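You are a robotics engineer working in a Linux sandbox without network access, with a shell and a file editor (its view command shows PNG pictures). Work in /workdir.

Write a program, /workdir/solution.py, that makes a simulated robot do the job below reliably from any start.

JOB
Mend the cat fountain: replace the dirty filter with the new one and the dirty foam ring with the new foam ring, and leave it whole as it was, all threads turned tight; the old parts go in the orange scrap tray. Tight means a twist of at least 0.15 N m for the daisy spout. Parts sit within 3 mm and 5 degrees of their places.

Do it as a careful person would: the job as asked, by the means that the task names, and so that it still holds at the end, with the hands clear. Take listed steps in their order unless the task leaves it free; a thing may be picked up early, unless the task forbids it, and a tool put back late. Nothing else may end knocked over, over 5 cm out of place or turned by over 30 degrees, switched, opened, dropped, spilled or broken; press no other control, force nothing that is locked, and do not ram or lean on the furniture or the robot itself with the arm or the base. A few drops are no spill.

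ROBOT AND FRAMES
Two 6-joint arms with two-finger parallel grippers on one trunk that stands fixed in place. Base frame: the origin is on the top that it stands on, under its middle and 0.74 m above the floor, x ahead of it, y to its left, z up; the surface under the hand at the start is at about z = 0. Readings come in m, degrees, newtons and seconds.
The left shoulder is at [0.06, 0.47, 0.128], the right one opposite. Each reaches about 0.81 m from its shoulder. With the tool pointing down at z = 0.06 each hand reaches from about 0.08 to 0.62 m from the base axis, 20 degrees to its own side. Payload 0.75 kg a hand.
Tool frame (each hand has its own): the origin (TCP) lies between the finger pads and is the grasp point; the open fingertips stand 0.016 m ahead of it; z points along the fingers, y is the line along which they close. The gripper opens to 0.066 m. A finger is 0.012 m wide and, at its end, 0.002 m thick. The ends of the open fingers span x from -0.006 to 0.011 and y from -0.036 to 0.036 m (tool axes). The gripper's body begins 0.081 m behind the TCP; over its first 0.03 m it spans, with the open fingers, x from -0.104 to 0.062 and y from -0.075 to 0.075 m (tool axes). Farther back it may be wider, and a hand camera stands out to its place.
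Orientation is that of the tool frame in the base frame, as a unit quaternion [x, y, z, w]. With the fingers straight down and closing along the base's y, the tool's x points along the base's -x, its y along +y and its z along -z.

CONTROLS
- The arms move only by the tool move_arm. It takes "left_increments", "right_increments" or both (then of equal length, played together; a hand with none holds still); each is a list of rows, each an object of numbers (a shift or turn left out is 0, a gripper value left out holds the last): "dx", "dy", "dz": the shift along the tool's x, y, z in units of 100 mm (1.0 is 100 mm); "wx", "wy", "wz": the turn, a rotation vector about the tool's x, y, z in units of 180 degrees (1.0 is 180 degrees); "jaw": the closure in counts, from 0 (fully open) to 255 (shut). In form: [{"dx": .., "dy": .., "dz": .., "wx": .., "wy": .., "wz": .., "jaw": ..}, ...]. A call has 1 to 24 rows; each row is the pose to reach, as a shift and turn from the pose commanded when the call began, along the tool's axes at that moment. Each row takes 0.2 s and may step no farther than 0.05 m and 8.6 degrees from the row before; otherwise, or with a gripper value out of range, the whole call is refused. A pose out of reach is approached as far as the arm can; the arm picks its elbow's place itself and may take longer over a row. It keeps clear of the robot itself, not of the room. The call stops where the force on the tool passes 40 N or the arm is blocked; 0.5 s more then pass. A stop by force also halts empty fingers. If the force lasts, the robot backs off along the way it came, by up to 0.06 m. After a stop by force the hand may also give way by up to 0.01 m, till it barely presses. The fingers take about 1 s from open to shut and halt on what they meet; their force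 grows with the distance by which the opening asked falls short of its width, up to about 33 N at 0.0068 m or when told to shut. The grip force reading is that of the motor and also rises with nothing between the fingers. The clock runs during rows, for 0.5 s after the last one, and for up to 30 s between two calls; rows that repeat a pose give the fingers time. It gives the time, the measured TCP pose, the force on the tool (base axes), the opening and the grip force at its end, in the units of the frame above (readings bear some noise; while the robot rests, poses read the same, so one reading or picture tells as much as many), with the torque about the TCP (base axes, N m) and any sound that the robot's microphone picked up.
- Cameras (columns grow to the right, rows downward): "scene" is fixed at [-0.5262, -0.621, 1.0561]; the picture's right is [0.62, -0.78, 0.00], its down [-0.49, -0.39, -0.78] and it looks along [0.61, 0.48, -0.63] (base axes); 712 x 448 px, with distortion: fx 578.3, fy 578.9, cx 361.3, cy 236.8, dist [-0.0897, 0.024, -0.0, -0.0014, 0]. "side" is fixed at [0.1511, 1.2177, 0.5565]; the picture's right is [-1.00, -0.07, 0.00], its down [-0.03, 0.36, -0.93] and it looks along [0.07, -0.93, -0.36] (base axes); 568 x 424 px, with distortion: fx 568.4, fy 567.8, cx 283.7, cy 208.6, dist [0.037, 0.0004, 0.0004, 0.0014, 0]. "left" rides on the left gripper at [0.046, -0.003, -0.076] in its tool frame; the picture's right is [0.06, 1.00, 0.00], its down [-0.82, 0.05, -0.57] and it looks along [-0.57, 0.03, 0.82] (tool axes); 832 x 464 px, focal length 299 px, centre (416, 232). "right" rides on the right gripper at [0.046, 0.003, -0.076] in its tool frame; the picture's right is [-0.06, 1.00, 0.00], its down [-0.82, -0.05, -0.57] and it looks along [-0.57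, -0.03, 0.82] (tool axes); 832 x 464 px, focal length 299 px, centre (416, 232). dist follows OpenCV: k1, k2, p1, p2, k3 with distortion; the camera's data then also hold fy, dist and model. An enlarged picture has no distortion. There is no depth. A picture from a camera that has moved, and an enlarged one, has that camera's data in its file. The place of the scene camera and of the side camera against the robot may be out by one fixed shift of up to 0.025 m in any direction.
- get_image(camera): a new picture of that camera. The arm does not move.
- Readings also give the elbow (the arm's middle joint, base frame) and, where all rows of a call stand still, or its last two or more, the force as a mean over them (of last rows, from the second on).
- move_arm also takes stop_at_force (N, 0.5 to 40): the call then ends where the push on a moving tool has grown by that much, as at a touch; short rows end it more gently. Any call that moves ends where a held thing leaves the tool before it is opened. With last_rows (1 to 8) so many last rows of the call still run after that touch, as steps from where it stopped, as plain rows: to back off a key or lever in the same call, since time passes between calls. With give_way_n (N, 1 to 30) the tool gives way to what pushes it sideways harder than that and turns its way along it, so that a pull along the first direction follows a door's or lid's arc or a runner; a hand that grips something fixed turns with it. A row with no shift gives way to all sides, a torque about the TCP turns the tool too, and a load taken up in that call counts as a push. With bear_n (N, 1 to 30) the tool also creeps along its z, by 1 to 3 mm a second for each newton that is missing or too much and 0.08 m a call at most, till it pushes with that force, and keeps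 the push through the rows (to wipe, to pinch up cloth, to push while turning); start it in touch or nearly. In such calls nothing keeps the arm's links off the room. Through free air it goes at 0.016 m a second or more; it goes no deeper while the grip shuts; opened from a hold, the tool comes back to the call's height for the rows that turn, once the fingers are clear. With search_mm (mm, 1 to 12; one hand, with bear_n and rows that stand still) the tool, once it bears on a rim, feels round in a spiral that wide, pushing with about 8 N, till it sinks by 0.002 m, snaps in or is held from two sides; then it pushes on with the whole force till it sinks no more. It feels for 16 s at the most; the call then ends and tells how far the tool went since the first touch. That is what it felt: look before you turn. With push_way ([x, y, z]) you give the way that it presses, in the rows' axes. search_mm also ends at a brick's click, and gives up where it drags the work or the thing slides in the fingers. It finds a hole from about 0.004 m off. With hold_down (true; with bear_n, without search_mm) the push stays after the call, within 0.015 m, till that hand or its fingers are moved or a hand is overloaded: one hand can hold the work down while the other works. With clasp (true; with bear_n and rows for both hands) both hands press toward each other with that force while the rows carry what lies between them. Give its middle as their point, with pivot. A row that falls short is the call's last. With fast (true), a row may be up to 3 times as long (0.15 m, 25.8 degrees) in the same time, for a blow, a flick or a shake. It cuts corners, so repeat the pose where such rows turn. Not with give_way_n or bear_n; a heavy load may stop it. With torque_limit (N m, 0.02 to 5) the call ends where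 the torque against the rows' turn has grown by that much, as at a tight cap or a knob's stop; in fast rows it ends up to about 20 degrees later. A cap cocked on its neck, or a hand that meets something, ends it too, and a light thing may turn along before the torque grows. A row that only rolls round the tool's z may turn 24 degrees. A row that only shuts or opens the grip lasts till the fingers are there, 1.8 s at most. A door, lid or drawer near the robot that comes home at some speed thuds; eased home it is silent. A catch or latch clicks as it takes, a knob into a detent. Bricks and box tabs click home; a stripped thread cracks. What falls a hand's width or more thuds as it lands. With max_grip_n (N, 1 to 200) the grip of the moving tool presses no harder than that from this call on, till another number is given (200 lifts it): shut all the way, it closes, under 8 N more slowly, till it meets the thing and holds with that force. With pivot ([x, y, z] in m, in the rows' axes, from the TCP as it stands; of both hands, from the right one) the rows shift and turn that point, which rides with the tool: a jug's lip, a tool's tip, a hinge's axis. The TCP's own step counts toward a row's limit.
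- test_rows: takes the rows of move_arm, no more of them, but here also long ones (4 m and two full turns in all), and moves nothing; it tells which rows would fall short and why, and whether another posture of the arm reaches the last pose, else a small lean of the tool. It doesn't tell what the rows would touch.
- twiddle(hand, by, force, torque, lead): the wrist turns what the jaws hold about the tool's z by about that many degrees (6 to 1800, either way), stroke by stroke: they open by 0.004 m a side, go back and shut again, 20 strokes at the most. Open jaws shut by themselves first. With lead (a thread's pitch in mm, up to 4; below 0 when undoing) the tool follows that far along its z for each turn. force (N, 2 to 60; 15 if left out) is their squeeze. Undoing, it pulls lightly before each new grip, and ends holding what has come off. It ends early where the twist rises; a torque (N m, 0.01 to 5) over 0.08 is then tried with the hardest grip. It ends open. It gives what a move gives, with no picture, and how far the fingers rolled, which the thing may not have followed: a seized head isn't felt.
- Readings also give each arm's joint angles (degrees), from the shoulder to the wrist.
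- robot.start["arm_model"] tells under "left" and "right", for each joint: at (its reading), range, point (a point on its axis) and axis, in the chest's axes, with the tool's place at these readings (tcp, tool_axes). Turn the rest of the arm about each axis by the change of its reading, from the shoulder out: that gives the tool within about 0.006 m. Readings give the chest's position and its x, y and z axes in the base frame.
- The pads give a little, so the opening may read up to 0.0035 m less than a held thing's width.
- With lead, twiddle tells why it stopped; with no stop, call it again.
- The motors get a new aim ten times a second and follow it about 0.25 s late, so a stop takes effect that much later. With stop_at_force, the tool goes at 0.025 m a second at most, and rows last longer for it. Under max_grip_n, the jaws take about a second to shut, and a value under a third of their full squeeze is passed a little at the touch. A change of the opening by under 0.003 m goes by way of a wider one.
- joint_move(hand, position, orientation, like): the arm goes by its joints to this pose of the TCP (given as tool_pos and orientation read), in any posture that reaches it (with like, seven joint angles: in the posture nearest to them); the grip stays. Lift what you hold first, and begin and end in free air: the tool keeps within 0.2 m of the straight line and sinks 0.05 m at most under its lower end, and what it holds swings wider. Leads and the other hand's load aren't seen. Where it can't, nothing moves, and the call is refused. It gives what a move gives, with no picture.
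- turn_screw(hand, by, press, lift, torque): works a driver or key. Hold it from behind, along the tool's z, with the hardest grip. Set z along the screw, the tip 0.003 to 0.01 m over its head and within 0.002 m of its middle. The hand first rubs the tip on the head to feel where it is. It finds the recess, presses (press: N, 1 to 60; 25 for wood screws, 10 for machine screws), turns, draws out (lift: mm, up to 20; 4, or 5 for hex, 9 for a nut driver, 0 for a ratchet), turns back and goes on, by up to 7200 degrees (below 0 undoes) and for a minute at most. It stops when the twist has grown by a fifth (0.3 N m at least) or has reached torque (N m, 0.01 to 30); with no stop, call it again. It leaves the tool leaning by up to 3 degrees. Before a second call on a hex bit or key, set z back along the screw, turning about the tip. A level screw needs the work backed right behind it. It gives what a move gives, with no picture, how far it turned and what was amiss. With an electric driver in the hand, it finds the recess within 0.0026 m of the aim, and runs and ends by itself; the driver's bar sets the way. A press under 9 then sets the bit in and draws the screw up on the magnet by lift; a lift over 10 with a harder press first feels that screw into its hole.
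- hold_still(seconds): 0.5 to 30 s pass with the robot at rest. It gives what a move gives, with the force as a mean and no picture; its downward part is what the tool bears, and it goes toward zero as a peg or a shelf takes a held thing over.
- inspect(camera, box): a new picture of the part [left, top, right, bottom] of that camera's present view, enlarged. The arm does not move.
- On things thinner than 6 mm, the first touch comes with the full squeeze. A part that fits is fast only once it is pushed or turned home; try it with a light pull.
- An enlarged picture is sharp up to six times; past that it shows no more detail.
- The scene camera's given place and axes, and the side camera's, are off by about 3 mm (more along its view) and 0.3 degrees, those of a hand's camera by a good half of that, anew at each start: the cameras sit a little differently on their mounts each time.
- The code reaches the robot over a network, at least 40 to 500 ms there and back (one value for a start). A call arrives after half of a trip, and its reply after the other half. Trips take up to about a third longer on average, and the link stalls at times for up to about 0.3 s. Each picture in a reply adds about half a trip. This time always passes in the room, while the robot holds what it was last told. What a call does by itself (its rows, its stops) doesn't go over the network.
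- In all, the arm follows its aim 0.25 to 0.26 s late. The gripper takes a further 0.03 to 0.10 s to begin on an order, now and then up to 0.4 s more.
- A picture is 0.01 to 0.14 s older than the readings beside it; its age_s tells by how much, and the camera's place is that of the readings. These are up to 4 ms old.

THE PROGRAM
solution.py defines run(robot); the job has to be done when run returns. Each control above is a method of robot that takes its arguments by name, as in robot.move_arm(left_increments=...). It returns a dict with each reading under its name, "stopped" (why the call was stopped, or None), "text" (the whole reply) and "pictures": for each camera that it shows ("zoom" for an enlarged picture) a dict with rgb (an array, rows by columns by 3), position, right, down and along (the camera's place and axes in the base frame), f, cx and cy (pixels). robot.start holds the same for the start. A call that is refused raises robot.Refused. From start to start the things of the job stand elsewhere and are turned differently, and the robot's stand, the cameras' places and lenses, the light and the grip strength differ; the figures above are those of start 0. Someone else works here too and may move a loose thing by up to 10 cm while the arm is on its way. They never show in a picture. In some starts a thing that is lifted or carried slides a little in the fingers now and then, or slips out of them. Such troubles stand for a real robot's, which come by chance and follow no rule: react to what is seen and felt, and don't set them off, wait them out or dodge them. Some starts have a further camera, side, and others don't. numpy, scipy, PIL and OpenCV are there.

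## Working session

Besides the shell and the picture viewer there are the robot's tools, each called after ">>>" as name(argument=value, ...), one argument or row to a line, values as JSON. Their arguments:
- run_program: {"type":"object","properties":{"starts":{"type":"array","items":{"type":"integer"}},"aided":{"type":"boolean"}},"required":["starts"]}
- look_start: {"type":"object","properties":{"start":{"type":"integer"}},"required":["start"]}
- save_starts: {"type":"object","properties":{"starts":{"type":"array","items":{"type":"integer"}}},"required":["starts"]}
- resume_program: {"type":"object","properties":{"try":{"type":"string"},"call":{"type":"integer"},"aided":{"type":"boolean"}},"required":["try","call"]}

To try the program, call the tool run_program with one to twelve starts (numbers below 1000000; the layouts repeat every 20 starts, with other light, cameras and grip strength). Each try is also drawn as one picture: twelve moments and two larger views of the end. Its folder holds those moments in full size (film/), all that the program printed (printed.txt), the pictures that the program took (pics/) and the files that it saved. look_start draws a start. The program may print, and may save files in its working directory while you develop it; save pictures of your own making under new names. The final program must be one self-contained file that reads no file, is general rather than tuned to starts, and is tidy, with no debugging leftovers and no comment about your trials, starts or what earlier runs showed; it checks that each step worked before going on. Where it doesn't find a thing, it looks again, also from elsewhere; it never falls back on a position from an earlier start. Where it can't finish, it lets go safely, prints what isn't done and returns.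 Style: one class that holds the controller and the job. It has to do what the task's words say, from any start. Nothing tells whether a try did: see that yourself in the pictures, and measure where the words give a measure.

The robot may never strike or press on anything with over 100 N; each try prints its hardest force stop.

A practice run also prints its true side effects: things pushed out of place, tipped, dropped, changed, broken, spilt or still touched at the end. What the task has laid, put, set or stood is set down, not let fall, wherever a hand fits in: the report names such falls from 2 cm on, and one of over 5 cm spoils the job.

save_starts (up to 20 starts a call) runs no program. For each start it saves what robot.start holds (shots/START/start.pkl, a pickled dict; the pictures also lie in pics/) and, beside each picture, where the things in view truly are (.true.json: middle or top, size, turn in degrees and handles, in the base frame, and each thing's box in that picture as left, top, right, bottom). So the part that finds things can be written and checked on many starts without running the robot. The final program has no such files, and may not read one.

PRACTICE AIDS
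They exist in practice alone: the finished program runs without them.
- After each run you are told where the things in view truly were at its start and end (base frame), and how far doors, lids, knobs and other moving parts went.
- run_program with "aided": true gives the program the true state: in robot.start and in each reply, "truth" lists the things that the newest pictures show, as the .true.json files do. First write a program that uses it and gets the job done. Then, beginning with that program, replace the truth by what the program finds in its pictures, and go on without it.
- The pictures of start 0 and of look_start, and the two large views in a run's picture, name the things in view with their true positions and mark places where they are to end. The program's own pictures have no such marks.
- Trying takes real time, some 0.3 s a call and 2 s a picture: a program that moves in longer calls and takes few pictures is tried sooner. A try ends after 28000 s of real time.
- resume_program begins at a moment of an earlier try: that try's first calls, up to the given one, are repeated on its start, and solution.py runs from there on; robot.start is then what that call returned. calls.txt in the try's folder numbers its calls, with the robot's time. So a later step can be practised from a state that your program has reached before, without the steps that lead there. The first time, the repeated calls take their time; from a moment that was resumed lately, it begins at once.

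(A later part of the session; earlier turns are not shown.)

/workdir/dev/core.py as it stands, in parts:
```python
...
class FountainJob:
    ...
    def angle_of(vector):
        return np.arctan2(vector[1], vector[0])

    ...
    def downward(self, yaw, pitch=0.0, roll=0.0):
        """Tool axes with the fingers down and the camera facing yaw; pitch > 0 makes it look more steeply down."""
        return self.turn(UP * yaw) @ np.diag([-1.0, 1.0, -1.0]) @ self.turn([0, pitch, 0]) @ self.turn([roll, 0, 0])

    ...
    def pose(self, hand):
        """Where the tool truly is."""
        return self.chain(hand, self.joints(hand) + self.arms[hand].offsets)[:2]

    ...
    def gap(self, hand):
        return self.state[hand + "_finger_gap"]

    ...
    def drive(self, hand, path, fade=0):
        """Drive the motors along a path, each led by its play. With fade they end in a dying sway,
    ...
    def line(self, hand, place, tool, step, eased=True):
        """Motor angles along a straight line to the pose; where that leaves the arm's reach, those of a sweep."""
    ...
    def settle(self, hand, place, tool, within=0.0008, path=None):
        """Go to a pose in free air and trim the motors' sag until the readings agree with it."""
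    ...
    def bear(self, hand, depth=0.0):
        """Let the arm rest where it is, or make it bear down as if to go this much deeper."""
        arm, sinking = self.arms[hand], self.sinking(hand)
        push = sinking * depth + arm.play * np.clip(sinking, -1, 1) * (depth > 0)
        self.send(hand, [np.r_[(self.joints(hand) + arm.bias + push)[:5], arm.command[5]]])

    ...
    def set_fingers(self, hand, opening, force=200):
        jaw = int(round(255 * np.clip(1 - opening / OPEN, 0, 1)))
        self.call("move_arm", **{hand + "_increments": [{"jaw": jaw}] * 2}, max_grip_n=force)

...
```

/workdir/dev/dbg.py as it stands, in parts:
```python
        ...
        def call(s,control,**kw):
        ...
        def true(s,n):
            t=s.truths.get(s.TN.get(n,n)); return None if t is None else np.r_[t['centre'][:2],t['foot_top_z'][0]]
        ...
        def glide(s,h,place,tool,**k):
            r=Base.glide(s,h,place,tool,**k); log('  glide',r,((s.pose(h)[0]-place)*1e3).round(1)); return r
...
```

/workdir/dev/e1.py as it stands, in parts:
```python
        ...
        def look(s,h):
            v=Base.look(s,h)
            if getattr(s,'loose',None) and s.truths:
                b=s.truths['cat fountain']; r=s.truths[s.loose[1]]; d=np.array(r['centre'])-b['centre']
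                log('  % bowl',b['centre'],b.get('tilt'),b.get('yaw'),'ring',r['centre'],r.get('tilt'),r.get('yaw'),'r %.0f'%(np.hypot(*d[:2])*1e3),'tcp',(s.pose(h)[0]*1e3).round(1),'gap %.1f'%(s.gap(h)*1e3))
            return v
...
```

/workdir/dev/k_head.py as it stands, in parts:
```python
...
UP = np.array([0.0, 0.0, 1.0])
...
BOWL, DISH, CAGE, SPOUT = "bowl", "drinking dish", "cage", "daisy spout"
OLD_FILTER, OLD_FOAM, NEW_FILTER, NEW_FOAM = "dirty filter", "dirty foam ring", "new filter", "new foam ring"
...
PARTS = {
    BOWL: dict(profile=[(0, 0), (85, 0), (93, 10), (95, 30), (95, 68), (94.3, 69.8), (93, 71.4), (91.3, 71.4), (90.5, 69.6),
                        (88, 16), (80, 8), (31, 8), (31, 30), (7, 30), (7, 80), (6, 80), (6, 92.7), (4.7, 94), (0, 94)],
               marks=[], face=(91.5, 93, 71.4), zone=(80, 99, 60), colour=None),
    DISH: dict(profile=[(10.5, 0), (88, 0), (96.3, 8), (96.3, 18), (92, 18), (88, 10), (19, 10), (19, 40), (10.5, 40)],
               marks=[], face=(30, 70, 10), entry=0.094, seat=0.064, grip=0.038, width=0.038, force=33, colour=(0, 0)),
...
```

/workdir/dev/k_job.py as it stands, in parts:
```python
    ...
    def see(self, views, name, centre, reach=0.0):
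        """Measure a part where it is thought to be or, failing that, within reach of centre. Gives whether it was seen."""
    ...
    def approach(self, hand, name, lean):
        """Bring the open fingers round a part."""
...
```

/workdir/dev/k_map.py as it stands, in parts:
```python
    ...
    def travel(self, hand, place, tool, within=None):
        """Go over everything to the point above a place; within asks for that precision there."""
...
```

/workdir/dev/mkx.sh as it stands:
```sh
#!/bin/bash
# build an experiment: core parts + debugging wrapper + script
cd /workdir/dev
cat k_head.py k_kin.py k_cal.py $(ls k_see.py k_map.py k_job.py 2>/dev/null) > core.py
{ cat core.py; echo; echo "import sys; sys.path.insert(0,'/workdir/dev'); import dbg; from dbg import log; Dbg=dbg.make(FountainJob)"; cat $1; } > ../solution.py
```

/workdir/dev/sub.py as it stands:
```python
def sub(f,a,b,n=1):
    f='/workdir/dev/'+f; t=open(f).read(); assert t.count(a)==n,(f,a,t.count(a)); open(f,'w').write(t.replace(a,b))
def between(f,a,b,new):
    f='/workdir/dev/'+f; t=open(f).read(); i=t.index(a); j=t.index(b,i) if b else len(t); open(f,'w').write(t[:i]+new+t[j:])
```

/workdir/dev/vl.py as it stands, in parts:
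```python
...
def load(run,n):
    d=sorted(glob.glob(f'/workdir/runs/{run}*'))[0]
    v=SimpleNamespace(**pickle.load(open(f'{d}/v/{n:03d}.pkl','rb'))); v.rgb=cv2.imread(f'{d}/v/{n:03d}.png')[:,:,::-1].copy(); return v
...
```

```bash
cd /workdir/dev; ls ../runs | tail -32 | tr '\n' ' '; for r in 023 024; do echo; grep '^@ ' ../runs/${r}_*/dbg.txt | cut -c1-210 | head -40; done
```

```text
018_start12 018_start13 018_start6 019_start3 020_start3 021_start3 022_start0 022_start1 022_start10 022_start13 022_start14 022_start16 022_start17 022_start19 022_start2 022_start4 022_start8 022_start9 023_start8 024_start16 025_start100 025_start105 025_start106 025_start107 025_start108 025_start110 025_start111 025_start112 025_start115 025_start116 025_start117 025_start118 
@  open bowl [0.191, 0.098, 0.047] 0 -58.0 ring [0.1, 0.078, 0.043] 6 -93.0 rel r 93 z 43 tcp [98.7 82.9 53.9] F [-0.3, -2.0, 6.6] M [0.34, -0.01, -0.07] gap 66.1
@  shut bowl [0.193, 0.095, 0.047] 0 -64.0 ring [0.101, 0.083, 0.044] 6 -98.0 rel r 93 z 44 tcp [99.3 84.4 51. ] F [-2.8, 2.5, 0.1] M [-0.33, -0.8, -0.2] gap 50.4
@  up 2 bowl [0.194, 0.095, 0.047] 0 -65.0 ring [0.102, 0.085, 0.044] 7 -100.0 rel r 93 z 44 tcp [98.9 84.8 52.2] F [-4.7, -4.4, -8.9] M [-0.47, -0.64, -0.03] gap 50.4
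@  up 4 bowl [0.194, 0.095, 0.047] 0 -65.0 ring [0.102, 0.086, 0.045] 7 -100.0 rel r 92 z 45 tcp [98.7 85.1 55.2] F [-0.1, -2.2, -9.2] M [-0.12, -0.18, -0.25] gap 50.4
@  up 6 bowl [0.195, 0.095, 0.047] 0 -65.0 ring [0.102, 0.085, 0.046] 7 -99.0 rel r 94 z 46 tcp [99.  85.1 57.4] F [-3.6, -4.4, -5.8] M [0.04, -0.93, -0.33] gap 50.4
@  up 8 bowl [0.195, 0.095, 0.047] 0 -64.0 ring [0.103, 0.084, 0.047] 7 -99.0 rel r 93 z 47 tcp [99.8 84.5 59. ] F [-6.2, 3.7, -10.1] M [-0.42, -0.67, -0.03] gap 50.4
@  held bowl [0.197, 0.093, 0.047] 0 -64.0 ring [0.104, 0.082, 0.052] 7 -99.0 rel r 94 z 52 tcp [100.8  82.1  62.7] F [-3.8, -2.4, -2.3] M [-0.33, -0.49, 0.13] gap 50.4
@  held bowl [0.197, 0.092, 0.047] 0 -64.0 ring [0.104, 0.081, 0.056] 7 -99.0 rel r 94 z 56 tcp [101.6  81.6  64. ] F [-0.8, -0.3, -0.4] M [0.03, 0.14, -0.34] gap 50.2
@  held bowl [0.198, 0.093, 0.047] 0 -64.0 ring [0.104, 0.081, 0.059] 6 -98.0 rel r 95 z 59 tcp [101.5  81.2  65.7] F [0.1, -0.4, -2.9] M [0.01, 0.22, 0.4] gap 50.2
@  wiggle 0 8 bowl [0.197, 0.094, 0.047] 0 -64.0 ring [0.103, 0.083, 0.059] 6 -99.0 rel r 95 z 59 tcp [100.4  81.7  61.6] F [1.9, -12.3, -0.7] M [0.48, 0.1, -0.3] gap 50.7
@  wiggle 0 -8 bowl [0.199, 0.095, 0.049] 1 -68.0 ring [0.105, 0.09, 0.064] 4 -102.0 rel r 94 z 62 tcp [101.3  84.5  57.9] F [-3.3, 13.9, -0.8] M [-0.14, -0.46, 0.72] gap 48.0
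@  wiggle 0 8 bowl [0.197, 0.1, 0.047] 0 -66.0 ring [0.103, 0.092, 0.061] 6 -100.0 rel r 94 z 61 tcp [100.1  85.9  53.3] F [4.3, -13.4, -9.2] M [-0.01, -0.07, -0.48] gap 47.9
@  wiggle 0 -8 bowl [0.199, 0.094, 0.049] 1 -69.0 ring [0.105, 0.09, 0.065] 4 -103.0 rel r 94 z 63 tcp [101.5  84.5  56.7] F [-5.2, 14.1, -2.6] M [-0.59, -0.96, 0.76] gap 47.6
@  wiggle 0 0 bowl [0.198, 0.096, 0.047] 0 -69.0 ring [0.103, 0.093, 0.061] 5 -103.0 rel r 95 z 61 tcp [98.7 84.7 53.9] F [4.2, -14.0, -7.0] M [0.22, 0.15, 0.06] gap 47.1
@  wiggle 1 8 bowl [0.2, 0.093, 0.047] 0 -73.0 ring [0.105, 0.096, 0.061] 6 -106.0 rel r 95 z 61 tcp [99.6 86.  54.8] F [-0.4, -13.1, -7.6] M [0.2, 0.31, 0.08] gap 47.1
@  wiggle 1 -8 bowl [0.202, 0.087, 0.047] 0 -83.0 ring [0.11, 0.108, 0.062] 5 -117.0 rel r 94 z 62 tcp [99.6 85.2 56.4] F [-0.5, 13.4, 0.7] M [0.01, -0.39, 0.88] gap 41.6
@  wiggle 1 8 bowl [0.192, 0.06, 0.047] 0 -111.0 ring [0.12, 0.121, 0.062] 5 -144.0 rel r 94 z 62 tcp [102.5  83.3  64.8] F [2.5, -7.3, 6.5] M [1.14, 0.03, 0.18] gap 9.0
@  wiggle 1 -8 bowl [0.192, 0.059, 0.047] 0 -111.0 ring [0.12, 0.121, 0.062] 5 -145.0 rel r 95 z 62 tcp [101.4  79.9  66.7] F [0.9, 12.2, 8.0] M [-0.59, 0.09, 0.48] gap 8.8
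@  wiggle 1 0 bowl [0.192, 0.059, 0.047] 0 -112.0 ring [0.121, 0.121, 0.063] 5 -145.0 rel r 94 z 63 tcp [102.1  82.   65.7] F [1.6, -9.1, 4.4] M [0.39, 0.06, 0.4] gap 8.5
@  wiggle 2 8 bowl [0.191, 0.053, 0.047] 0 -116.0 ring [0.124, 0.12, 0.063] 5 -149.0 rel r 95 z 63 tcp [103.2  82.4  65.5] F [4.3, 0.0, 14.8] M [0.14, 0.26, 0.63] gap 9.5
@  wiggle 2 -8 bowl [0.191, 0.053, 0.047] 0 -116.0 ring [0.124, 0.119, 0.063] 5 -149.0 rel r 94 z 63 tcp [102.4  82.8  64.8] F [3.5, 6.4, 14.4] M [0.2, 0.03, -0.43] gap 7.5
@  wiggle 2 8 bowl [0.191, 0.052, 0.047] 0 -116.0 ring [0.124, 0.119, 0.063] 5 -149.0 rel r 95 z 63 tcp [103.5  82.8  64.7] F [2.0, 12.8, 10.7] M [-0.51, 0.17, 0.62] gap 9.1
@  wiggle 2 -8 bowl [0.191, 0.052, 0.047] 0 -116.0 ring [0.124, 0.119, 0.064] 5 -149.0 rel r 95 z 64 tcp [102.9  82.8  64.6] F [5.5, 1.8, 8.9] M [0.65, -0.11, -0.47] gap 7.4
@  wiggle 2 0 bowl [0.191, 0.052, 0.047] 0 -116.0 ring [0.124, 0.119, 0.064] 5 -149.0 rel r 95 z 64 tcp [103.2  82.6  64.5] F [2.7, -1.9, 14.9] M [0.19, 0.14, 0.53] gap 7.3
@  up 12 bowl [0.19, 0.05, 0.047] 0 -118.0 ring [0.125, 0.12, 0.065] 5 -151.0 rel r 96 z 65 tcp [102.7  83.9  64.6] F [0.0, 5.8, -4.8] M [-0.41, 0.0, 0.46] gap 7.5
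@  up 16 bowl [0.185, 0.048, 0.047] 0 -120.0 ring [0.123, 0.12, 0.066] 5 -154.0 rel r 95 z 66 tcp [98.9 85.5 65.4] F [1.8, 2.4, -12.0] M [0.49, 0.11, 0.26] gap 7.3
@  up 20 bowl [0.184, 0.047, 0.05] 2 -120.0 ring [0.123, 0.12, 0.071] 5 -154.0 rel r 95 z 68 tcp [98.2 84.9 69.9] F [2.6, 1.7, -14.6] M [-0.02, -0.18, 0.4] gap 7.3

@  open bowl [0.247, 0.19, 0.047] 0 -54.0 ring [0.199, 0.115, 0.017] 7 -77.0 rel r 89 z 17 tcp [201.4 112.6  28. ] F [0.9, -0.1, 5.5] M [0.34, 0.09, -0.07] gap 66.0
@  shut bowl [0.245, 0.188, 0.047] 0 -52.0 ring [0.2, 0.111, 0.017] 7 -75.0 rel r 89 z 17 tcp [200.9 112.8  24.4] F [-2.9, -4.6, 7.1] M [0.5, -0.64, -0.37] gap 52.0
@  up 2 bowl [0.244, 0.187, 0.048] 1 -50.0 ring [0.202, 0.108, 0.019] 7 -72.0 rel r 89 z 18 tcp [201.  113.9  25.5] F [-0.6, 2.1, -8.7] M [-0.02, -0.51, -0.43] gap 50.9
@  up 4 bowl [0.266, 0.167, 0.047] 0 -53.0 ring [0.221, 0.09, 0.017] 7 -75.0 rel r 89 z 17 tcp [198.9 112.9  28.7] F [3.0, -9.4, -2.0] M [0.16, -0.05, 0.09] gap 12.3
@  up 6 bowl [0.268, 0.167, 0.048] 0 -52.0 ring [0.222, 0.09, 0.018] 7 -75.0 rel r 90 z 17 tcp [200.1 112.3  30.4] F [-5.6, 7.4, 0.1] M [-0.21, -0.21, -0.02] gap 12.2
@  up 8 bowl [0.268, 0.167, 0.048] 1 -52.0 ring [0.222, 0.09, 0.02] 6 -75.0 rel r 90 z 19 tcp [200.5 112.   31.7] F [-1.7, 0.1, -12.2] M [-0.27, -0.26, -0.03] gap 11.8
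@  held bowl [0.269, 0.167, 0.05] 2 -52.0 ring [0.224, 0.089, 0.022] 6 -74.0 rel r 90 z 19 tcp [202.  111.   34.4] F [0.3, -2.8, -8.7] M [-0.12, -0.12, 0.0] gap 12.0
@  held bowl [0.27, 0.167, 0.05] 2 -51.0 ring [0.225, 0.089, 0.024] 5 -74.0 rel r 90 z 21 tcp [202.5 110.7  35.8] F [0.3, -3.0, -9.3] M [-0.13, -0.08, 0.02] gap 12.0
@  held bowl [0.27, 0.167, 0.051] 3 -51.0 ring [0.225, 0.088, 0.025] 5 -74.0 rel r 91 z 21 tcp [202.9 110.6  36.8] F [0.9, -2.0, -7.9] M [-0.06, -0.06, 0.05] gap 11.9
@  wiggle 0 8 bowl [0.269, 0.166, 0.049] 1 -52.0 ring [0.224, 0.089, 0.02] 6 -74.0 rel r 89 z 18 tcp [202.6 111.9  32.9] F [4.3, -13.1, -0.9] M [1.09, -0.82, -0.02] gap 13.1
@  wiggle 0 -8 bowl [0.268, 0.167, 0.047] 0 -52.0 ring [0.223, 0.09, 0.017] 8 -74.0 rel r 89 z 17 tcp [199.4 111.5  31. ] F [-4.5, 10.4, -2.1] M [-0.64, 0.28, -0.14] gap 11.8
@  wiggle 0 8 bowl [0.269, 0.167, 0.047] 0 -52.0 ring [0.224, 0.09, 0.018] 7 -74.0 rel r 89 z 18 tcp [202.  112.9  33. ] F [0.3, -9.2, 6.8] M [0.81, -1.94, 0.07] gap 14.1
@  wiggle 0 -8 bowl [0.269, 0.167, 0.047] 0 -52.0 ring [0.224, 0.09, 0.017] 7 -74.0 rel r 89 z 17 tcp [199.7 111.3  33.5] F [-4.8, 9.8, 0.1] M [-0.64, 0.28, -0.14] gap 11.4
@  wiggle 0 0 bowl [0.269, 0.167, 0.047] 0 -52.0 ring [0.224, 0.09, 0.017] 7 -74.0 rel r 89 z 17 tcp [201.2 112.5  34. ] F [3.0, -13.5, -3.3] M [0.67, -0.25, -0.16] gap 11.5
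@  wiggle 1 8 bowl [0.269, 0.167, 0.047] 0 -52.0 ring [0.224, 0.09, 0.017] 7 -74.0 rel r 89 z 17 tcp [201.8 111.8  34. ] F [-6.3, 10.2, 3.6] M [-0.16, -0.49, -0.21] gap 11.5
@  wiggle 1 -8 bowl [0.269, 0.167, 0.047] 0 -52.0 ring [0.225, 0.09, 0.017] 8 -74.0 rel r 89 z 17 tcp [201.  113.4  34.2] F [2.6, -10.6, -1.9] M [0.71, 0.06, 0.13] gap 11.4
@  wiggle 1 8 bowl [0.269, 0.167, 0.047] 0 -52.0 ring [0.225, 0.09, 0.017] 8 -73.0 rel r 89 z 17 tcp [202.1 111.8  34.5] F [-5.9, 10.9, 2.4] M [-0.23, -0.49, -0.25] gap 11.4
@  wiggle 1 -8 bowl [0.27, 0.167, 0.047] 0 -51.0 ring [0.226, 0.089, 0.017] 7 -73.0 rel r 90 z 17 tcp [201.6 113.1  34.9] F [3.2, -10.8, 0.3] M [0.67, 0.05, 0.04] gap 11.5
@  wiggle 1 0 bowl [0.27, 0.167, 0.047] 0 -51.0 ring [0.226, 0.09, 0.017] 7 -73.0 rel r 89 z 17 tcp [202.  112.4  35.1] F [-7.7, 11.9, 4.3] M [-0.16, -0.55, -0.16] gap 11.4
@  wiggle 2 8 bowl [0.27, 0.167, 0.047] 0 -51.0 ring [0.226, 0.09, 0.017] 7 -73.0 rel r 89 z 17 tcp [201.9 112.6  35.1] F [-6.5, 12.3, 6.7] M [0.03, -0.27, 0.57] gap 11.5
@  wiggle 2 -8 bowl [0.27, 0.167, 0.047] 0 -51.0 ring [0.226, 0.089, 0.017] 7 -73.0 rel r 90 z 17 tcp [202.9 112.2  35. ] F [-2.0, 7.7, 6.7] M [0.16, -0.37, -0.53] gap 12.1
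@  wiggle 2 8 bowl [0.27, 0.167, 0.047] 0 -51.0 ring [0.226, 0.089, 0.017] 8 -73.0 rel r 90 z 17 tcp [202.6 112.   34.9] F [-2.9, 5.4, 8.2] M [0.09, -0.41, 0.56] gap 11.3
@  wiggle 2 -8 bowl [0.27, 0.167, 0.047] 0 -51.0 ring [0.226, 0.089, 0.017] 8 -73.0 rel r 90 z 17 tcp [203.  112.3  34.9] F [-1.7, 0.4, 6.3] M [0.23, -0.42, -0.59] gap 12.0
@  wiggle 2 0 bowl [0.27, 0.167, 0.047] 0 -51.0 ring [0.226, 0.089, 0.017] 7 -73.0 rel r 90 z 17 tcp [202.8 111.7  34.7] F [3.2, -5.4, 15.3] M [0.74, -0.16, 0.02] gap 11.3
@  up 12 bowl [0.269, 0.168, 0.048] 0 -52.0 ring [0.224, 0.091, 0.018] 7 -74.0 rel r 89 z 17 tcp [201.5 113.9  36. ] F [2.0, -0.6, -12.0] M [-0.22, -0.57, -0.19] gap 11.3
@  up 16 bowl [0.27, 0.169, 0.049] 2 -52.0 ring [0.225, 0.091, 0.021] 6 -74.0 rel r 90 z 19 tcp [202.2 113.4  39.3] F [3.4, -0.6, -14.8] M [-0.38, -0.18, -0.24] gap 11.2
@  up 20 bowl [0.27, 0.169, 0.051] 3 -51.0 ring [0.224, 0.09, 0.025] 5 -74.0 rel r 91 z 21 tcp [201.6 113.1  43.2] F [1.1, 1.3, -13.3] M [-0.19, -0.15, -0.11] gap 10.7
```

```bash
cd /workdir/dev; cat > resume.txt <<'EOF'
/workdir/runs/025_start116/ck423.pkl
/workdir/runs/025_start108/ck387.pkl
/workdir/runs/025_start117/ck458.pkl
EOF
cat > xw.py <<'EOF'
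def resumed(robot):
    import glob,pickle
    t=robot.start['time_s']
    for f in open('/workdir/dev/resume.txt').read().split('\n'):
        if f.strip():
            f=f.split()
            if abs(pickle.load(open(f[0],'rb'))['state']['time_s']-t)<8:
                s=Dbg(robot,f[0]); s.__dict__.setdefault('misses',dict.fromkeys(PARTS,0)); return s,f[1:]
    raise SystemError('no checkpoint for %s'%t)
def rep(s,h,name,tag):
    s.call('get_image',camera=h); b=s.truths['cat fountain']; r=s.truths[name]; d=np.array(r['centre'])-b['centre']; p,R=s.pose(h)
    log('@ ',tag,'t%.0f'%s.state['time_s'],'bowl',b['centre'],b.get('tilt'),b.get('yaw'),'ring',r['centre'],r.get('tilt'),r.get('yaw'),'r %.0f z %.0f az %.0f'%(np.hypot(*d[:2])*1e3,d[2]*1e3+47,np.degrees(s.angle_of(d))-b['yaw']),'inhand',(R.T@(r['centre']-p)*1e3).round(),'z%.1f'%(p[2]*1e3),'Fz',s.state[h+'_ft_force'][2],'gap %.1f'%(s.gap(h)*1e3),s.state[h+'_gripper_force'])
    return np.array(r['centre'])
EOF
cat > x14.py <<'EOF'
def run(robot):
    s,_=resumed(robot); h='left'; n=NEW_FOAM
    s.approach(h,n,0); c=rep(s,h,n,'open'); p,R=s.pose(h); off=p-c
    try:
        for cycle,(opening,lift,wait) in enumerate([(.047,.005,2)]*4+[(.049,.005,2)]*3+[(.045,.008,1)]*3):
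            s.set_fingers(h,opening)
            q,_=s.pose(h); s.drive(h,s.line(h,q+UP*lift,R,0.004,eased=False)); rep(s,h,n,f'{cycle} up')
            s.call('hold_still',seconds=wait); rep(s,h,n,f'{cycle} held')
            s.set_fingers(h,.062); c=rep(s,h,n,f'{cycle} open')
            s.settle(h,c+off,R)
    except Trouble as e: log('@',e)
EOF
cat xw.py x14.py > x15.py; ./mkx.sh x15.py; grep -n CHECKPOINT ../runs/025_start116/dbg.txt; sed -n '421,425p' ../runs/025_start116/calls.txt | cut -c1-150
```

```text
162:CHECKPOINT 76 look over the table
290:CHECKPOINT 173 take off the daisy spout
355:CHECKPOINT 215 take off the drinking dish
424:CHECKPOINT 261 take off the cage
434:CHECKPOINT 264 find the new parts
508:CHECKPOINT 313 scrap the dirty filter
589:CHECKPOINT 368 scrap the dirty foam ring
669:CHECKPOINT 423 clear the bowl
421 754.9 s move_arm
422 756.4 s hold_still
423 756.8 s get_image
424 758.5 s move_arm
425 761.4 s move_arm
```

>>> resume_program(
  try="025_start116",
  call=423,
  aided=true,
)

```text
start 116: the program crashed; ended at 745 s after 0 calls; force stops 0; side effects: none; picture: runs/026_start116/film.png
truly, at the start (base frame, m): cat fountain middle [0.246, 0.187, 0.047], turned -56.0 degrees; new foam ring middle [0.196, 0.114, 0.017], turned -79.0 degrees; drinking dish middle [0.246, 0.187, 0.084], turned -56.0 degrees; daisy spout middle [0.246, 0.187, 0.111], turned -56.0 degrees; orange scrap tray top [0.246, -0.102, 0.004], turned 119.0 degrees; watering can middle [0.59, -0.56, 0.106], turned -90.0 degrees; leaflet middle [0.516, -0.134, 0.133], turned -95.0 degrees; small scrubbing brush middle [0.579, 0.403, 0.042], turned -75.0 degrees; orange scrap tray middle [0.246, -0.102, 0.013], turned 119.0 degrees
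truly, at the end (base frame, m): cat fountain middle [0.247, 0.188, 0.047], turned -56.0 degrees; new foam ring middle [0.197, 0.114, 0.017], turned -78.0 degrees; new filter middle [0.078, 0.23, 0.007], turned -157.0 degrees; filter cage middle [0.088, 0.111, 0.022], turned -56.0 degrees; drinking dish middle [0.319, 0.42, 0.02], turned -56.0 degrees; daisy spout middle [0.407, 0.252, 0.03], turned 42.0 degrees; dirty filter middle [0.231, -0.073, 0.011], turned -58.0 degrees; dirty foam ring middle [0.261, -0.135, 0.013], turned -76.0 degrees; orange scrap tray top [0.246, -0.103, 0.004], turned 119.0 degrees; orange scrap tray middle [0.246, -0.103, 0.013], turned 119.0 degrees; watering can middle [0.59, -0.56, 0.106], turned -90.0 degrees
Traceback (most recent call last):
  File "solution.py", line 1589, in run
    s,_=resumed(robot); h='left'; n=NEW_FOAM
        ~~~~~~~^^^^^^^
  File "solution.py", line 1583, in resumed
    raise SystemError('no checkpoint for %s'%t)
SystemError: no checkpoint for 745.0
```

```bash
cd /workdir/dev; python - <<'EOF'
from sub import *
between('xw.py',"    for f in open(","def rep",'''    f=min(open('/workdir/dev/resume.txt').read().split(),key=lambda f:np.abs(np.array(pickle.load(open(f,'rb'))['state']['left_joint angles'])-robot.start['left_joint angles']).sum()+np.abs(np.array(pickle.load(open(f,'rb'))['state']['right_joint angles'])-robot.start['right_joint angles']).sum()+0.05*abs(pickle.load(open(f,'rb'))['state']['time_s']-t))
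    s=Dbg(robot,f); s.__dict__.setdefault('misses',dict.fromkeys(PARTS,0)); log('@ resumed',f); return s,None
''')
EOF
cat xw.py x14.py > x15.py; ./mkx.sh x15.py
```

```text
(no output)
```

>>> resume_program(
  try="025_start116",
  call=423,
  aided=true,
)

```text
start 116: the program ran to its end; ended at 968 s after 130 calls; force stops 0; side effects: none; picture: runs/027_start116/film.png
truly, at the start (base frame, m): cat fountain middle [0.246, 0.187, 0.047], turned -56.0 degrees; new foam ring middle [0.196, 0.114, 0.017], turned -79.0 degrees; drinking dish middle [0.246, 0.187, 0.084], turned -56.0 degrees; daisy spout middle [0.246, 0.187, 0.111], turned -56.0 degrees; orange scrap tray top [0.246, -0.102, 0.004], turned 119.0 degrees; watering can middle [0.59, -0.56, 0.106], turned -90.0 degrees; leaflet middle [0.516, -0.134, 0.133], turned -95.0 degrees; small scrubbing brush middle [0.579, 0.403, 0.042], turned -75.0 degrees; orange scrap tray middle [0.246, -0.102, 0.013], turned 119.0 degrees
truly, at the end (base frame, m): cat fountain middle [0.274, 0.159, 0.047], turned -60.0 degrees; new foam ring middle [0.219, 0.09, 0.017], turned -82.0 degrees; new filter middle [0.078, 0.23, 0.007], turned -157.0 degrees; filter cage middle [0.088, 0.111, 0.022], turned -56.0 degrees; drinking dish middle [0.319, 0.42, 0.02], turned -56.0 degrees; daisy spout middle [0.407, 0.252, 0.03], turned 42.0 degrees; dirty filter middle [0.231, -0.073, 0.011], turned -58.0 degrees; dirty foam ring middle [0.261, -0.135, 0.013], turned -76.0 degrees; orange scrap tray top [0.246, -0.103, 0.004], turned 119.0 degrees; orange scrap tray middle [0.246, -0.103, 0.013], turned 119.0 degrees; leaflet middle [0.516, -0.134, 0.133], turned -95.0 degrees;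 watering can middle [0.59, -0.56, 0.106], turned -90.0 degrees
```

```bash
cd /workdir/dev; grep '^@ ' ../runs/027_*/dbg.txt | cut -c1-190
```

```text
@ resumed /workdir/runs/025_start116/ck423.pkl
@  open t794 bowl [0.247, 0.188, 0.047] 0 -56.0 ring [0.197, 0.114, 0.017] 7 -78.0 r 89 z 17 az -68 inhand [ 4. -2. 12.] z28.6 Fz 5.1 gap 66.1 0.0
@  0 up t798 bowl [0.251, 0.189, 0.047] 0 -60.0 ring [0.196, 0.12, 0.017] 7 -83.0 r 88 z 17 az -69 inhand [2. 0. 8.] z25.2 Fz -7.9 gap 50.3 19.9
@  0 held t802 bowl [0.253, 0.188, 0.047] 0 -60.0 ring [0.198, 0.118, 0.017] 7 -83.0 r 89 z 17 az -68 inhand [-2. -1. 11.] z28.3 Fz -2.5 gap 50.4 13.3
@  0 open t804 bowl [0.253, 0.188, 0.047] 0 -60.0 ring [0.198, 0.118, 0.017] 7 -82.0 r 89 z 17 az -68 inhand [-2. -1. 12.] z28.8 Fz -4.0 gap 62.0 0.1
@  1 up t814 bowl [0.255, 0.186, 0.047] 0 -61.0 ring [0.199, 0.117, 0.017] 7 -83.0 r 89 z 17 az -68 inhand [ 2. -1. 15.] z32.1 Fz -12.0 gap 50.1 18.4
@  1 held t818 bowl [0.256, 0.184, 0.047] 0 -61.0 ring [0.199, 0.115, 0.017] 7 -83.0 r 89 z 17 az -69 inhand [ 4. -0. 19.] z36.0 Fz -3.1 gap 50.1 21.0
@  1 open t820 bowl [0.256, 0.184, 0.047] 0 -61.0 ring [0.2, 0.115, 0.017] 7 -83.0 r 89 z 17 az -68 inhand [ 3.  0. 20.] z37.2 Fz -5.0 gap 62.1 0.1
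@  2 up t832 bowl [0.257, 0.182, 0.047] 0 -60.0 ring [0.202, 0.112, 0.017] 8 -83.0 r 89 z 17 az -68 inhand [ 1. -1. 19.] z35.5 Fz -7.1 gap 50.1 13.1
@  2 held t836 bowl [0.26, 0.179, 0.047] 0 -60.0 ring [0.205, 0.108, 0.017] 8 -82.0 r 90 z 17 az -68 inhand [-2. -0. 23.] z39.7 Fz -2.1 gap 50.2 8.1
@  2 open t838 bowl [0.261, 0.179, 0.047] 0 -60.0 ring [0.206, 0.109, 0.017] 7 -82.0 r 89 z 17 az -68 inhand [-0.  0. 24.] z40.7 Fz -2.2 gap 62.2 0.1
@  3 up t853 bowl [0.262, 0.179, 0.047] 0 -60.0 ring [0.207, 0.109, 0.017] 7 -82.0 r 89 z 17 az -68 inhand [ 2. -1. 16.] z33.1 Fz -13.7 gap 50.4 18.8
@  3 held t857 bowl [0.265, 0.177, 0.047] 0 -60.0 ring [0.21, 0.107, 0.017] 8 -82.0 r 89 z 17 az -68 inhand [ 1.  1. 21.] z38.0 Fz -4.5 gap 50.3 19.1
@  3 open t859 bowl [0.265, 0.176, 0.047] 0 -60.0 ring [0.21, 0.106, 0.017] 7 -82.0 r 89 z 17 az -68 inhand [ 1. -0. 22.] z38.9 Fz -6.1 gap 62.3 0.0
@  4 up t873 bowl [0.267, 0.175, 0.047] 0 -60.0 ring [0.211, 0.105, 0.017] 7 -83.0 r 90 z 17 az -69 inhand [ 0. -1. 15.] z32.3 Fz -10.6 gap 50.3 10.1
@  4 held t877 bowl [0.268, 0.173, 0.047] 0 -60.0 ring [0.213, 0.102, 0.017] 7 -82.0 r 90 z 17 az -68 inhand [-1. -1. 21.] z37.7 Fz -0.8 gap 50.3 9.1
@  4 open t879 bowl [0.269, 0.172, 0.047] 0 -60.0 ring [0.214, 0.102, 0.017] 7 -82.0 r 89 z 17 az -68 inhand [-1. -0. 22.] z38.9 Fz -4.1 gap 62.4 0.1
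@  5 up t891 bowl [0.271, 0.171, 0.047] 0 -60.0 ring [0.215, 0.101, 0.017] 7 -83.0 r 90 z 17 az -69 inhand [ 3. -1. 20.] z36.9 Fz -7.2 gap 50.1 10.6
@  5 held t895 bowl [0.272, 0.17, 0.047] 0 -61.0 ring [0.216, 0.101, 0.017] 7 -83.0 r 89 z 17 az -68 inhand [ 5. -1. 25.] z41.6 Fz -3.2 gap 48.1 1.5
@  5 open t897 bowl [0.272, 0.169, 0.047] 0 -60.0 ring [0.216, 0.1, 0.017] 7 -83.0 r 89 z 17 az -69 inhand [ 6. -1. 25.] z41.6 Fz -1.4 gap 61.8 0.1
@  6 up t912 bowl [0.272, 0.169, 0.047] 0 -60.0 ring [0.217, 0.099, 0.017] 7 -83.0 r 89 z 17 az -68 inhand [ 3. -1. 16.] z33.1 Fz -4.4 gap 50.2 4.8
@  6 held t916 bowl [0.273, 0.167, 0.047] 0 -60.0 ring [0.218, 0.098, 0.017] 7 -83.0 r 88 z 17 az -69 inhand [ 3.  0. 20.] z36.8 Fz 0.3 gap 50.2 2.5
@  6 open t918 bowl [0.273, 0.167, 0.047] 0 -60.0 ring [0.218, 0.097, 0.017] 7 -82.0 r 89 z 17 az -68 inhand [ 2. -1. 20.] z37.4 Fz -2.5 gap 62.1 0.0
@  7 up t933 bowl [0.274, 0.168, 0.049] 1 -61.0 ring [0.218, 0.098, 0.02] 6 -83.0 r 90 z 18 az -68 inhand [ 3. -0. 15.] z34.6 Fz -14.9 gap 49.8 30.1
@  7 held t935 bowl [0.274, 0.164, 0.047] 0 -60.0 ring [0.219, 0.094, 0.017] 7 -82.0 r 89 z 17 az -68 inhand [ 2. -2. 23.] z39.6 Fz -8.8 gap 50.2 30.4
@  7 open t938 bowl [0.274, 0.164, 0.047] 0 -60.0 ring [0.219, 0.094, 0.017] 7 -82.0 r 89 z 17 az -68 inhand [ 3. -3. 26.] z43.4 Fz -3.8 gap 62.5 0.1
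@  8 up t945 bowl [0.276, 0.161, 0.047] 0 -60.0 ring [0.22, 0.092, 0.017] 7 -83.0 r 89 z 17 az -69 inhand [ 3.  0. 20.] z36.7 Fz -11.6 gap 50.0 31.5
@  8 held t948 bowl [0.277, 0.16, 0.047] 0 -60.0 ring [0.221, 0.091, 0.017] 7 -83.0 r 89 z 17 az -69 inhand [ 3. -0. 22.] z38.6 Fz -6.0 gap 50.0 30.6
@  8 open t950 bowl [0.277, 0.16, 0.047] 0 -60.0 ring [0.221, 0.09, 0.017] 7 -83.0 r 90 z 17 az -69 inhand [ 3. -1. 23.] z40.2 Fz -5.1 gap 61.6 0.2
@  9 up t960 bowl [0.274, 0.161, 0.048] 1 -60.0 ring [0.218, 0.091, 0.019] 7 -83.0 r 90 z 18 az -69 inhand [ 3. -2. 12.] z31.2 Fz -11.7 gap 49.7 31.1
@  9 held t962 bowl [0.274, 0.16, 0.047] 0 -60.0 ring [0.218, 0.09, 0.017] 7 -83.0 r 90 z 17 az -69 inhand [ 3. -0. 20.] z36.5 Fz -11.5 gap 49.9 30.3
@  9 open t965 bowl [0.274, 0.159, 0.047] 0 -60.0 ring [0.219, 0.09, 0.017] 7 -82.0 r 88 z 17 az -69 inhand [ 4. -1. 24.] z41.2 Fz -3.0 gap 61.8 0.0
```

```bash
cd /workdir/dev; cat > x14.py <<'EOF'
def run(robot):
    s,_=resumed(robot); h='left'; n=NEW_FOAM
    v=s.look(h); s.see([v],BOWL,None)
    B=s.poses[BOWL][0]; c=rep(s,h,n,'start'); u=(c-s.truths['cat fountain']['centre'])*[1,1,0]; u/=np.linalg.norm(u)
    yaw=s.angle_of(u)+np.pi/2; R=s.downward(yaw); p=B+u*0.048+UP*0.034
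    s.travel(h,p,R); v=s.look(h); s.see([v],BOWL,None); B=s.poses[BOWL][0]; p=B+u*0.048+UP*0.034
    s.set_fingers(h,0.012); s.settle(h,p+UP*0.07,R); s.glide(h,p,R,stride=0.008); rep(s,h,n,'down')
    try:
        for o in (.018,.022,.026,.030,.034,.04,.066):
            s.set_fingers(h,o); rep(s,h,n,f'open {o}')
            s.bear(h,0.006); s.call('hold_still',seconds=2); rep(s,h,n,'held')
        for k in range(3):
            s.call('hold_still',seconds=8); rep(s,h,n,'held')
    except Trouble as e: log('@',e)
EOF
cat xw.py x14.py > x15.py; ./mkx.sh x15.py
```

```text
(no output)
```

>>> resume_program(
  try="025_start116",
  call=423,
  aided=true,
)

```text
start 116: the program ran to its end; ended at 885 s after 62 calls; force stops 0; side effects: fount bowl is still touched; picture: runs/028_start116/film.png
truly, at the start (base frame, m): cat fountain middle [0.246, 0.187, 0.047], turned -56.0 degrees; new foam ring middle [0.196, 0.114, 0.017], turned -79.0 degrees; drinking dish middle [0.246, 0.187, 0.084], turned -56.0 degrees; daisy spout middle [0.246, 0.187, 0.111], turned -56.0 degrees; orange scrap tray top [0.246, -0.102, 0.004], turned 119.0 degrees; watering can middle [0.59, -0.56, 0.106], turned -90.0 degrees; leaflet middle [0.516, -0.134, 0.133], turned -95.0 degrees; small scrubbing brush middle [0.579, 0.403, 0.042], turned -75.0 degrees; orange scrap tray middle [0.246, -0.102, 0.013], turned 119.0 degrees
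truly, at the end (base frame, m): cat fountain middle [0.247, 0.185, 0.047], turned -55.0 degrees; new foam ring middle [0.197, 0.111, 0.017], turned -78.0 degrees; new filter middle [0.078, 0.23, 0.007], turned -157.0 degrees; filter cage middle [0.088, 0.111, 0.022], turned -56.0 degrees; drinking dish middle [0.319, 0.42, 0.02], turned -56.0 degrees; daisy spout middle [0.407, 0.252, 0.03], turned 42.0 degrees; dirty filter middle [0.231, -0.073, 0.011], turned -58.0 degrees; dirty foam ring middle [0.261, -0.135, 0.013], turned -76.0 degrees; orange scrap tray top [0.246, -0.103, 0.004], turned 119.0 degrees; orange scrap tray middle [0.246, -0.103, 0.013], turned 119.0 degrees; leaflet middle [0.516, -0.134, 0.133], turned -95.0 degrees; watering can middle [0.59, -0.56, 0.106], turned -90.0 degrees; small scrubbing brush middle [0.579, 0.403, 0.042], turned -75.0 degrees
```

```bash
cd /workdir/dev; grep '^@ ' ../runs/028_*/dbg.txt | cut -c1-190
```

```text
@ resumed /workdir/runs/025_start116/ck423.pkl
@  start t747 bowl [0.247, 0.188, 0.047] 0 -56.0 ring [0.197, 0.114, 0.017] 7 -78.0 r 89 z 17 az -68 inhand [-123.  122.  107.] z136.8 Fz -5.5 gap 66.1 0.0
@  down t779 bowl [0.247, 0.188, 0.047] 0 -56.0 ring [0.197, 0.114, 0.017] 7 -78.0 r 89 z 17 az -68 inhand [  1. -42.  17.] z34.1 Fz 5.2 gap 11.3 0.1
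@  open 0.018 t782 bowl [0.247, 0.188, 0.047] 0 -56.0 ring [0.197, 0.114, 0.017] 7 -78.0 r 89 z 17 az -68 inhand [  1. -42.  17.] z33.5 Fz -0.1 gap 18.7 0.2
@  held t786 bowl [0.247, 0.187, 0.047] 0 -56.0 ring [0.197, 0.114, 0.017] 7 -78.0 r 88 z 17 az -68 inhand [  4. -41.  13.] z30.2 Fz 7.0 gap 17.4 0.1
@  open 0.022 t789 bowl [0.247, 0.188, 0.047] 0 -56.0 ring [0.197, 0.114, 0.017] 7 -78.0 r 89 z 17 az -68 inhand [  4. -41.  15.] z31.4 Fz 16.3 gap 19.0 0.1
@  held t794 bowl [0.247, 0.187, 0.047] 0 -56.0 ring [0.197, 0.113, 0.017] 7 -78.0 r 89 z 17 az -68 inhand [  8. -41.  15.] z31.5 Fz 15.0 gap 18.8 0.0
@  open 0.026 t800 bowl [0.247, 0.187, 0.047] 0 -55.0 ring [0.197, 0.113, 0.017] 8 -78.0 r 89 z 17 az -69 inhand [  9. -41.  18.] z34.6 Fz 20.1 gap 21.5 0.2
@  held t805 bowl [0.247, 0.186, 0.047] 0 -55.0 ring [0.198, 0.111, 0.017] 7 -77.0 r 90 z 17 az -68 inhand [ 12. -41.  19.] z36.0 Fz 20.5 gap 22.8 0.0
@  open 0.03 t812 bowl [0.247, 0.186, 0.047] 0 -55.0 ring [0.198, 0.111, 0.017] 7 -77.0 r 90 z 17 az -68 inhand [ 15. -41.  23.] z39.3 Fz 18.8 gap 26.2 0.1
@  held t817 bowl [0.246, 0.186, 0.047] 0 -55.0 ring [0.197, 0.112, 0.017] 7 -78.0 r 89 z 17 az -69 inhand [ 22. -40.  21.] z37.8 Fz 9.6 gap 28.2 0.1
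@  open 0.034 t825 bowl [0.246, 0.186, 0.047] 0 -55.0 ring [0.197, 0.112, 0.017] 8 -77.0 r 89 z 17 az -69 inhand [ 22. -40.  21.] z37.9 Fz 0.1 gap 28.5 0.0
@  held t830 bowl [0.246, 0.186, 0.047] 0 -55.0 ring [0.197, 0.112, 0.017] 8 -77.0 r 89 z 17 az -69 inhand [ 23. -39.  21.] z37.9 Fz 19.6 gap 28.5 0.1
@  open 0.04 t838 bowl [0.246, 0.186, 0.047] 0 -55.0 ring [0.197, 0.112, 0.017] 7 -77.0 r 89 z 17 az -69 inhand [ 23. -40.  21.] z38.0 Fz 1.2 gap 28.9 0.0
@  held t843 bowl [0.246, 0.186, 0.047] 0 -55.0 ring [0.197, 0.112, 0.017] 7 -78.0 r 89 z 17 az -69 inhand [ 23. -39.  20.] z37.9 Fz 20.1 gap 28.9 0.2
@  open 0.066 t851 bowl [0.246, 0.186, 0.047] 0 -55.0 ring [0.197, 0.112, 0.017] 8 -77.0 r 89 z 17 az -69 inhand [ 24. -39.  20.] z38.0 Fz 1.3 gap 29.0 0.1
@  held t856 bowl [0.246, 0.186, 0.047] 0 -55.0 ring [0.197, 0.112, 0.017] 7 -78.0 r 89 z 17 az -69 inhand [ 23. -39.  20.] z37.9 Fz 22.3 gap 29.0 0.0
@  held t865 bowl [0.247, 0.186, 0.047] 0 -55.0 ring [0.197, 0.112, 0.017] 7 -77.0 r 89 z 17 az -69 inhand [ 24. -39.  20.] z37.9 Fz 20.2 gap 29.0 0.0
@  held t875 bowl [0.247, 0.186, 0.047] 0 -55.0 ring [0.197, 0.111, 0.017] 8 -78.0 r 90 z 17 az -69 inhand [ 23. -40.  20.] z37.9 Fz 20.9 gap 29.0 0.0
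@  held t884 bowl [0.247, 0.185, 0.047] 0 -55.0 ring [0.197, 0.111, 0.017] 7 -78.0 r 89 z 17 az -69 inhand [ 24. -40.  20.] z37.9 Fz 19.9 gap 29.0 0.1
```

```bash
cd /workdir/dev; cat > t13.py <<'EOF'
import pickle,glob,re,numpy as np
for run,n in (('022_start8','new foam ring'),('025_start108','new foam ring'),('022_start17','new filter'),('025_start117','new filter'),('022_start16','new foam ring')):
    T={int(l.split()[0]):float(l.split()[1]) for l in open(f'/workdir/runs/{run}/calls.txt') if l.split()[0].isdigit()}
    out=[];last=-99
    for f in sorted(glob.glob(f'/workdir/runs/{run}/v/*.pkl'),key=lambda f:int(f.split('/')[-1][:-4])):
        v=pickle.load(open(f,'rb')); t=v['truth']
        if n not in t or 'cat fountain' not in t or T[v['n']]-last<45: continue
        last=T[v['n']]; r=t[n]; b=t['cat fountain']; d=np.array(r['centre'])-b['centre']
        out.append('t%.0f z%.0f r%.0f az%.0f y%.0f ti%s|'%(last,r['centre'][2]*1e3,np.hypot(*d[:2])*1e3,(np.degrees(np.arctan2(d[1],d[0]))-b['yaw'])%360,(r['yaw']-b['yaw'])%360,r.get('tilt')))
    print(run,' '.join(out[:17]),'\n')
EOF
python t13.py; python -c "
import json,glob
for s in (8,16,17):
    for t in json.load(open(glob.glob(f'/workdir/shots/{s}/**/*scene.true.json',recursive=True)[0])):
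        if 'new' in t['name'] or 'fountain' in t['name']: print(s,{k:v for k,v in t.items() if k!='box'})
" 2>&1 | cut -c1-260
```

```text
022_start8 t8 z18 r90 az250 y323 ti7| t57 z18 r90 az250 y323 ti7| t104 z18 r90 az250 y323 ti7| t158 z18 r90 az250 y323 ti7| t220 z21 r90 az250 y324 ti7| t270 z29 r92 az250 y326 ti6| t335 z31 r92 az250 y326 ti6| t389 z34 r92 az250 y326 ti6| t436 z34 r92 az250 y326 ti6| t490 z36 r92 az250 y326 ti6| t535 z36 r92 az250 y326 ti6| t600 z39 r92 az250 y326 ti6| t662 z42 r92 az251 y326 ti6| t714 z45 r93 az252 y325 ti7| t765 z48 r93 az251 y325 ti7| 

025_start108 t9 z17 r89 az251 y323 ti7| t55 z17 r89 az251 y323 ti7| t103 z17 r89 az251 y323 ti7| t166 z17 r89 az251 y323 ti7| t229 z20 r90 az251 y324 ti7| t296 z24 r91 az250 y325 ti6| t341 z32 r92 az250 y326 ti6| t409 z33 r92 az250 y325 ti6| t459 z33 r92 az250 y325 ti6| t531 z36 r92 az250 y326 ti6| t581 z36 r92 az250 y326 ti6| t661 z38 r93 az250 y326 ti6| t710 z42 r93 az250 y325 ti6| 

022_start17 t12 z15 r89 az165 y299 ti7| t59 z15 r89 az165 y299 ti7| t107 z15 r89 az165 y299 ti7| t153 z15 r89 az165 y299 ti7| t200 z15 r89 az165 y299 ti7| t248 z15 r89 az165 y299 ti7| t296 z23 r89 az165 y299 ti7| t349 z47 r93 az165 y299 ti7| t402 z58 r93 az165 y299 ti7| t449 z60 r94 az165 y299 ti7| t504 z61 r94 az165 y299 ti7| t571 z64 r94 az164 y299 ti7| t618 z64 r94 az164 y299 ti7| t678 z67 r95 az164 y299 ti7| t732 z67 r95 az164 y299 ti7| t789 z67 r95 az164 y299 ti7| t850 z70 r96 az165 y299 ti7| 

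025_start117 t8 z15 r89 az165 y299 ti7| t55 z15 r89 az165 y299 ti7| t101 z15 r89 az165 y299 ti7| t160 z15 r89 az165 y299 ti7| t214 z36 r91 az166 y300 ti7| t262 z59 r93 az166 y300 ti7| t309 z59 r93 az166 y300 ti7| t364 z62 r93 az166 y300 ti7| t425 z65 r94 az165 y300 ti7| t495 z67 r94 az165 y300 ti7| t541 z67 r94 az165 y300 ti7| t602 z71 r94 az165 y300 ti7| t649 z71 r94 az165 y300 ti7| t709 z71 r94 az165 y300 ti7| t756 z77 r92 az169 y305 ti0| t821 z7 r202 az223 y285 ti0| t877 z7 r202 az223 y285 ti0| 

022_start16 t8 z17 r88 az292 y337 ti7| t54 z17 r88 az292 y337 ti7| t101 z17 r88 az292 y337 ti7| t152 z17 r88 az292 y337 ti7| t206 z17 r89 az291 y338 ti7| t257 z17 r89 az291 y338 ti7| t305 z17 r89 az291 y338 ti7| t364 z17 r89 az291 y338 ti7| t412 z17 r89 az291 y338 ti7| t472 z17 r89 az291 y338 ti7| t544 z17 r89 az291 y338 ti7| t613 z17 r89 az291 y338 ti7| t681 z17 r89 az291 y338 ti7| t744 z17 r89 az292 y337 ti7| t791 z17 r90 az292 y338 ti7| t838 z17 r89 az292 y337 ti7| 

Traceback (most recent call last):
  File "<string>", line 5, in <module>
    if 'new' in t['name'] or 'fountain' in t['name']: print(s,{k:v for k,v in t.items() if k!='box'})
                ~^^^^^^^^
TypeError: string indices must be integers, not 'str'
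```

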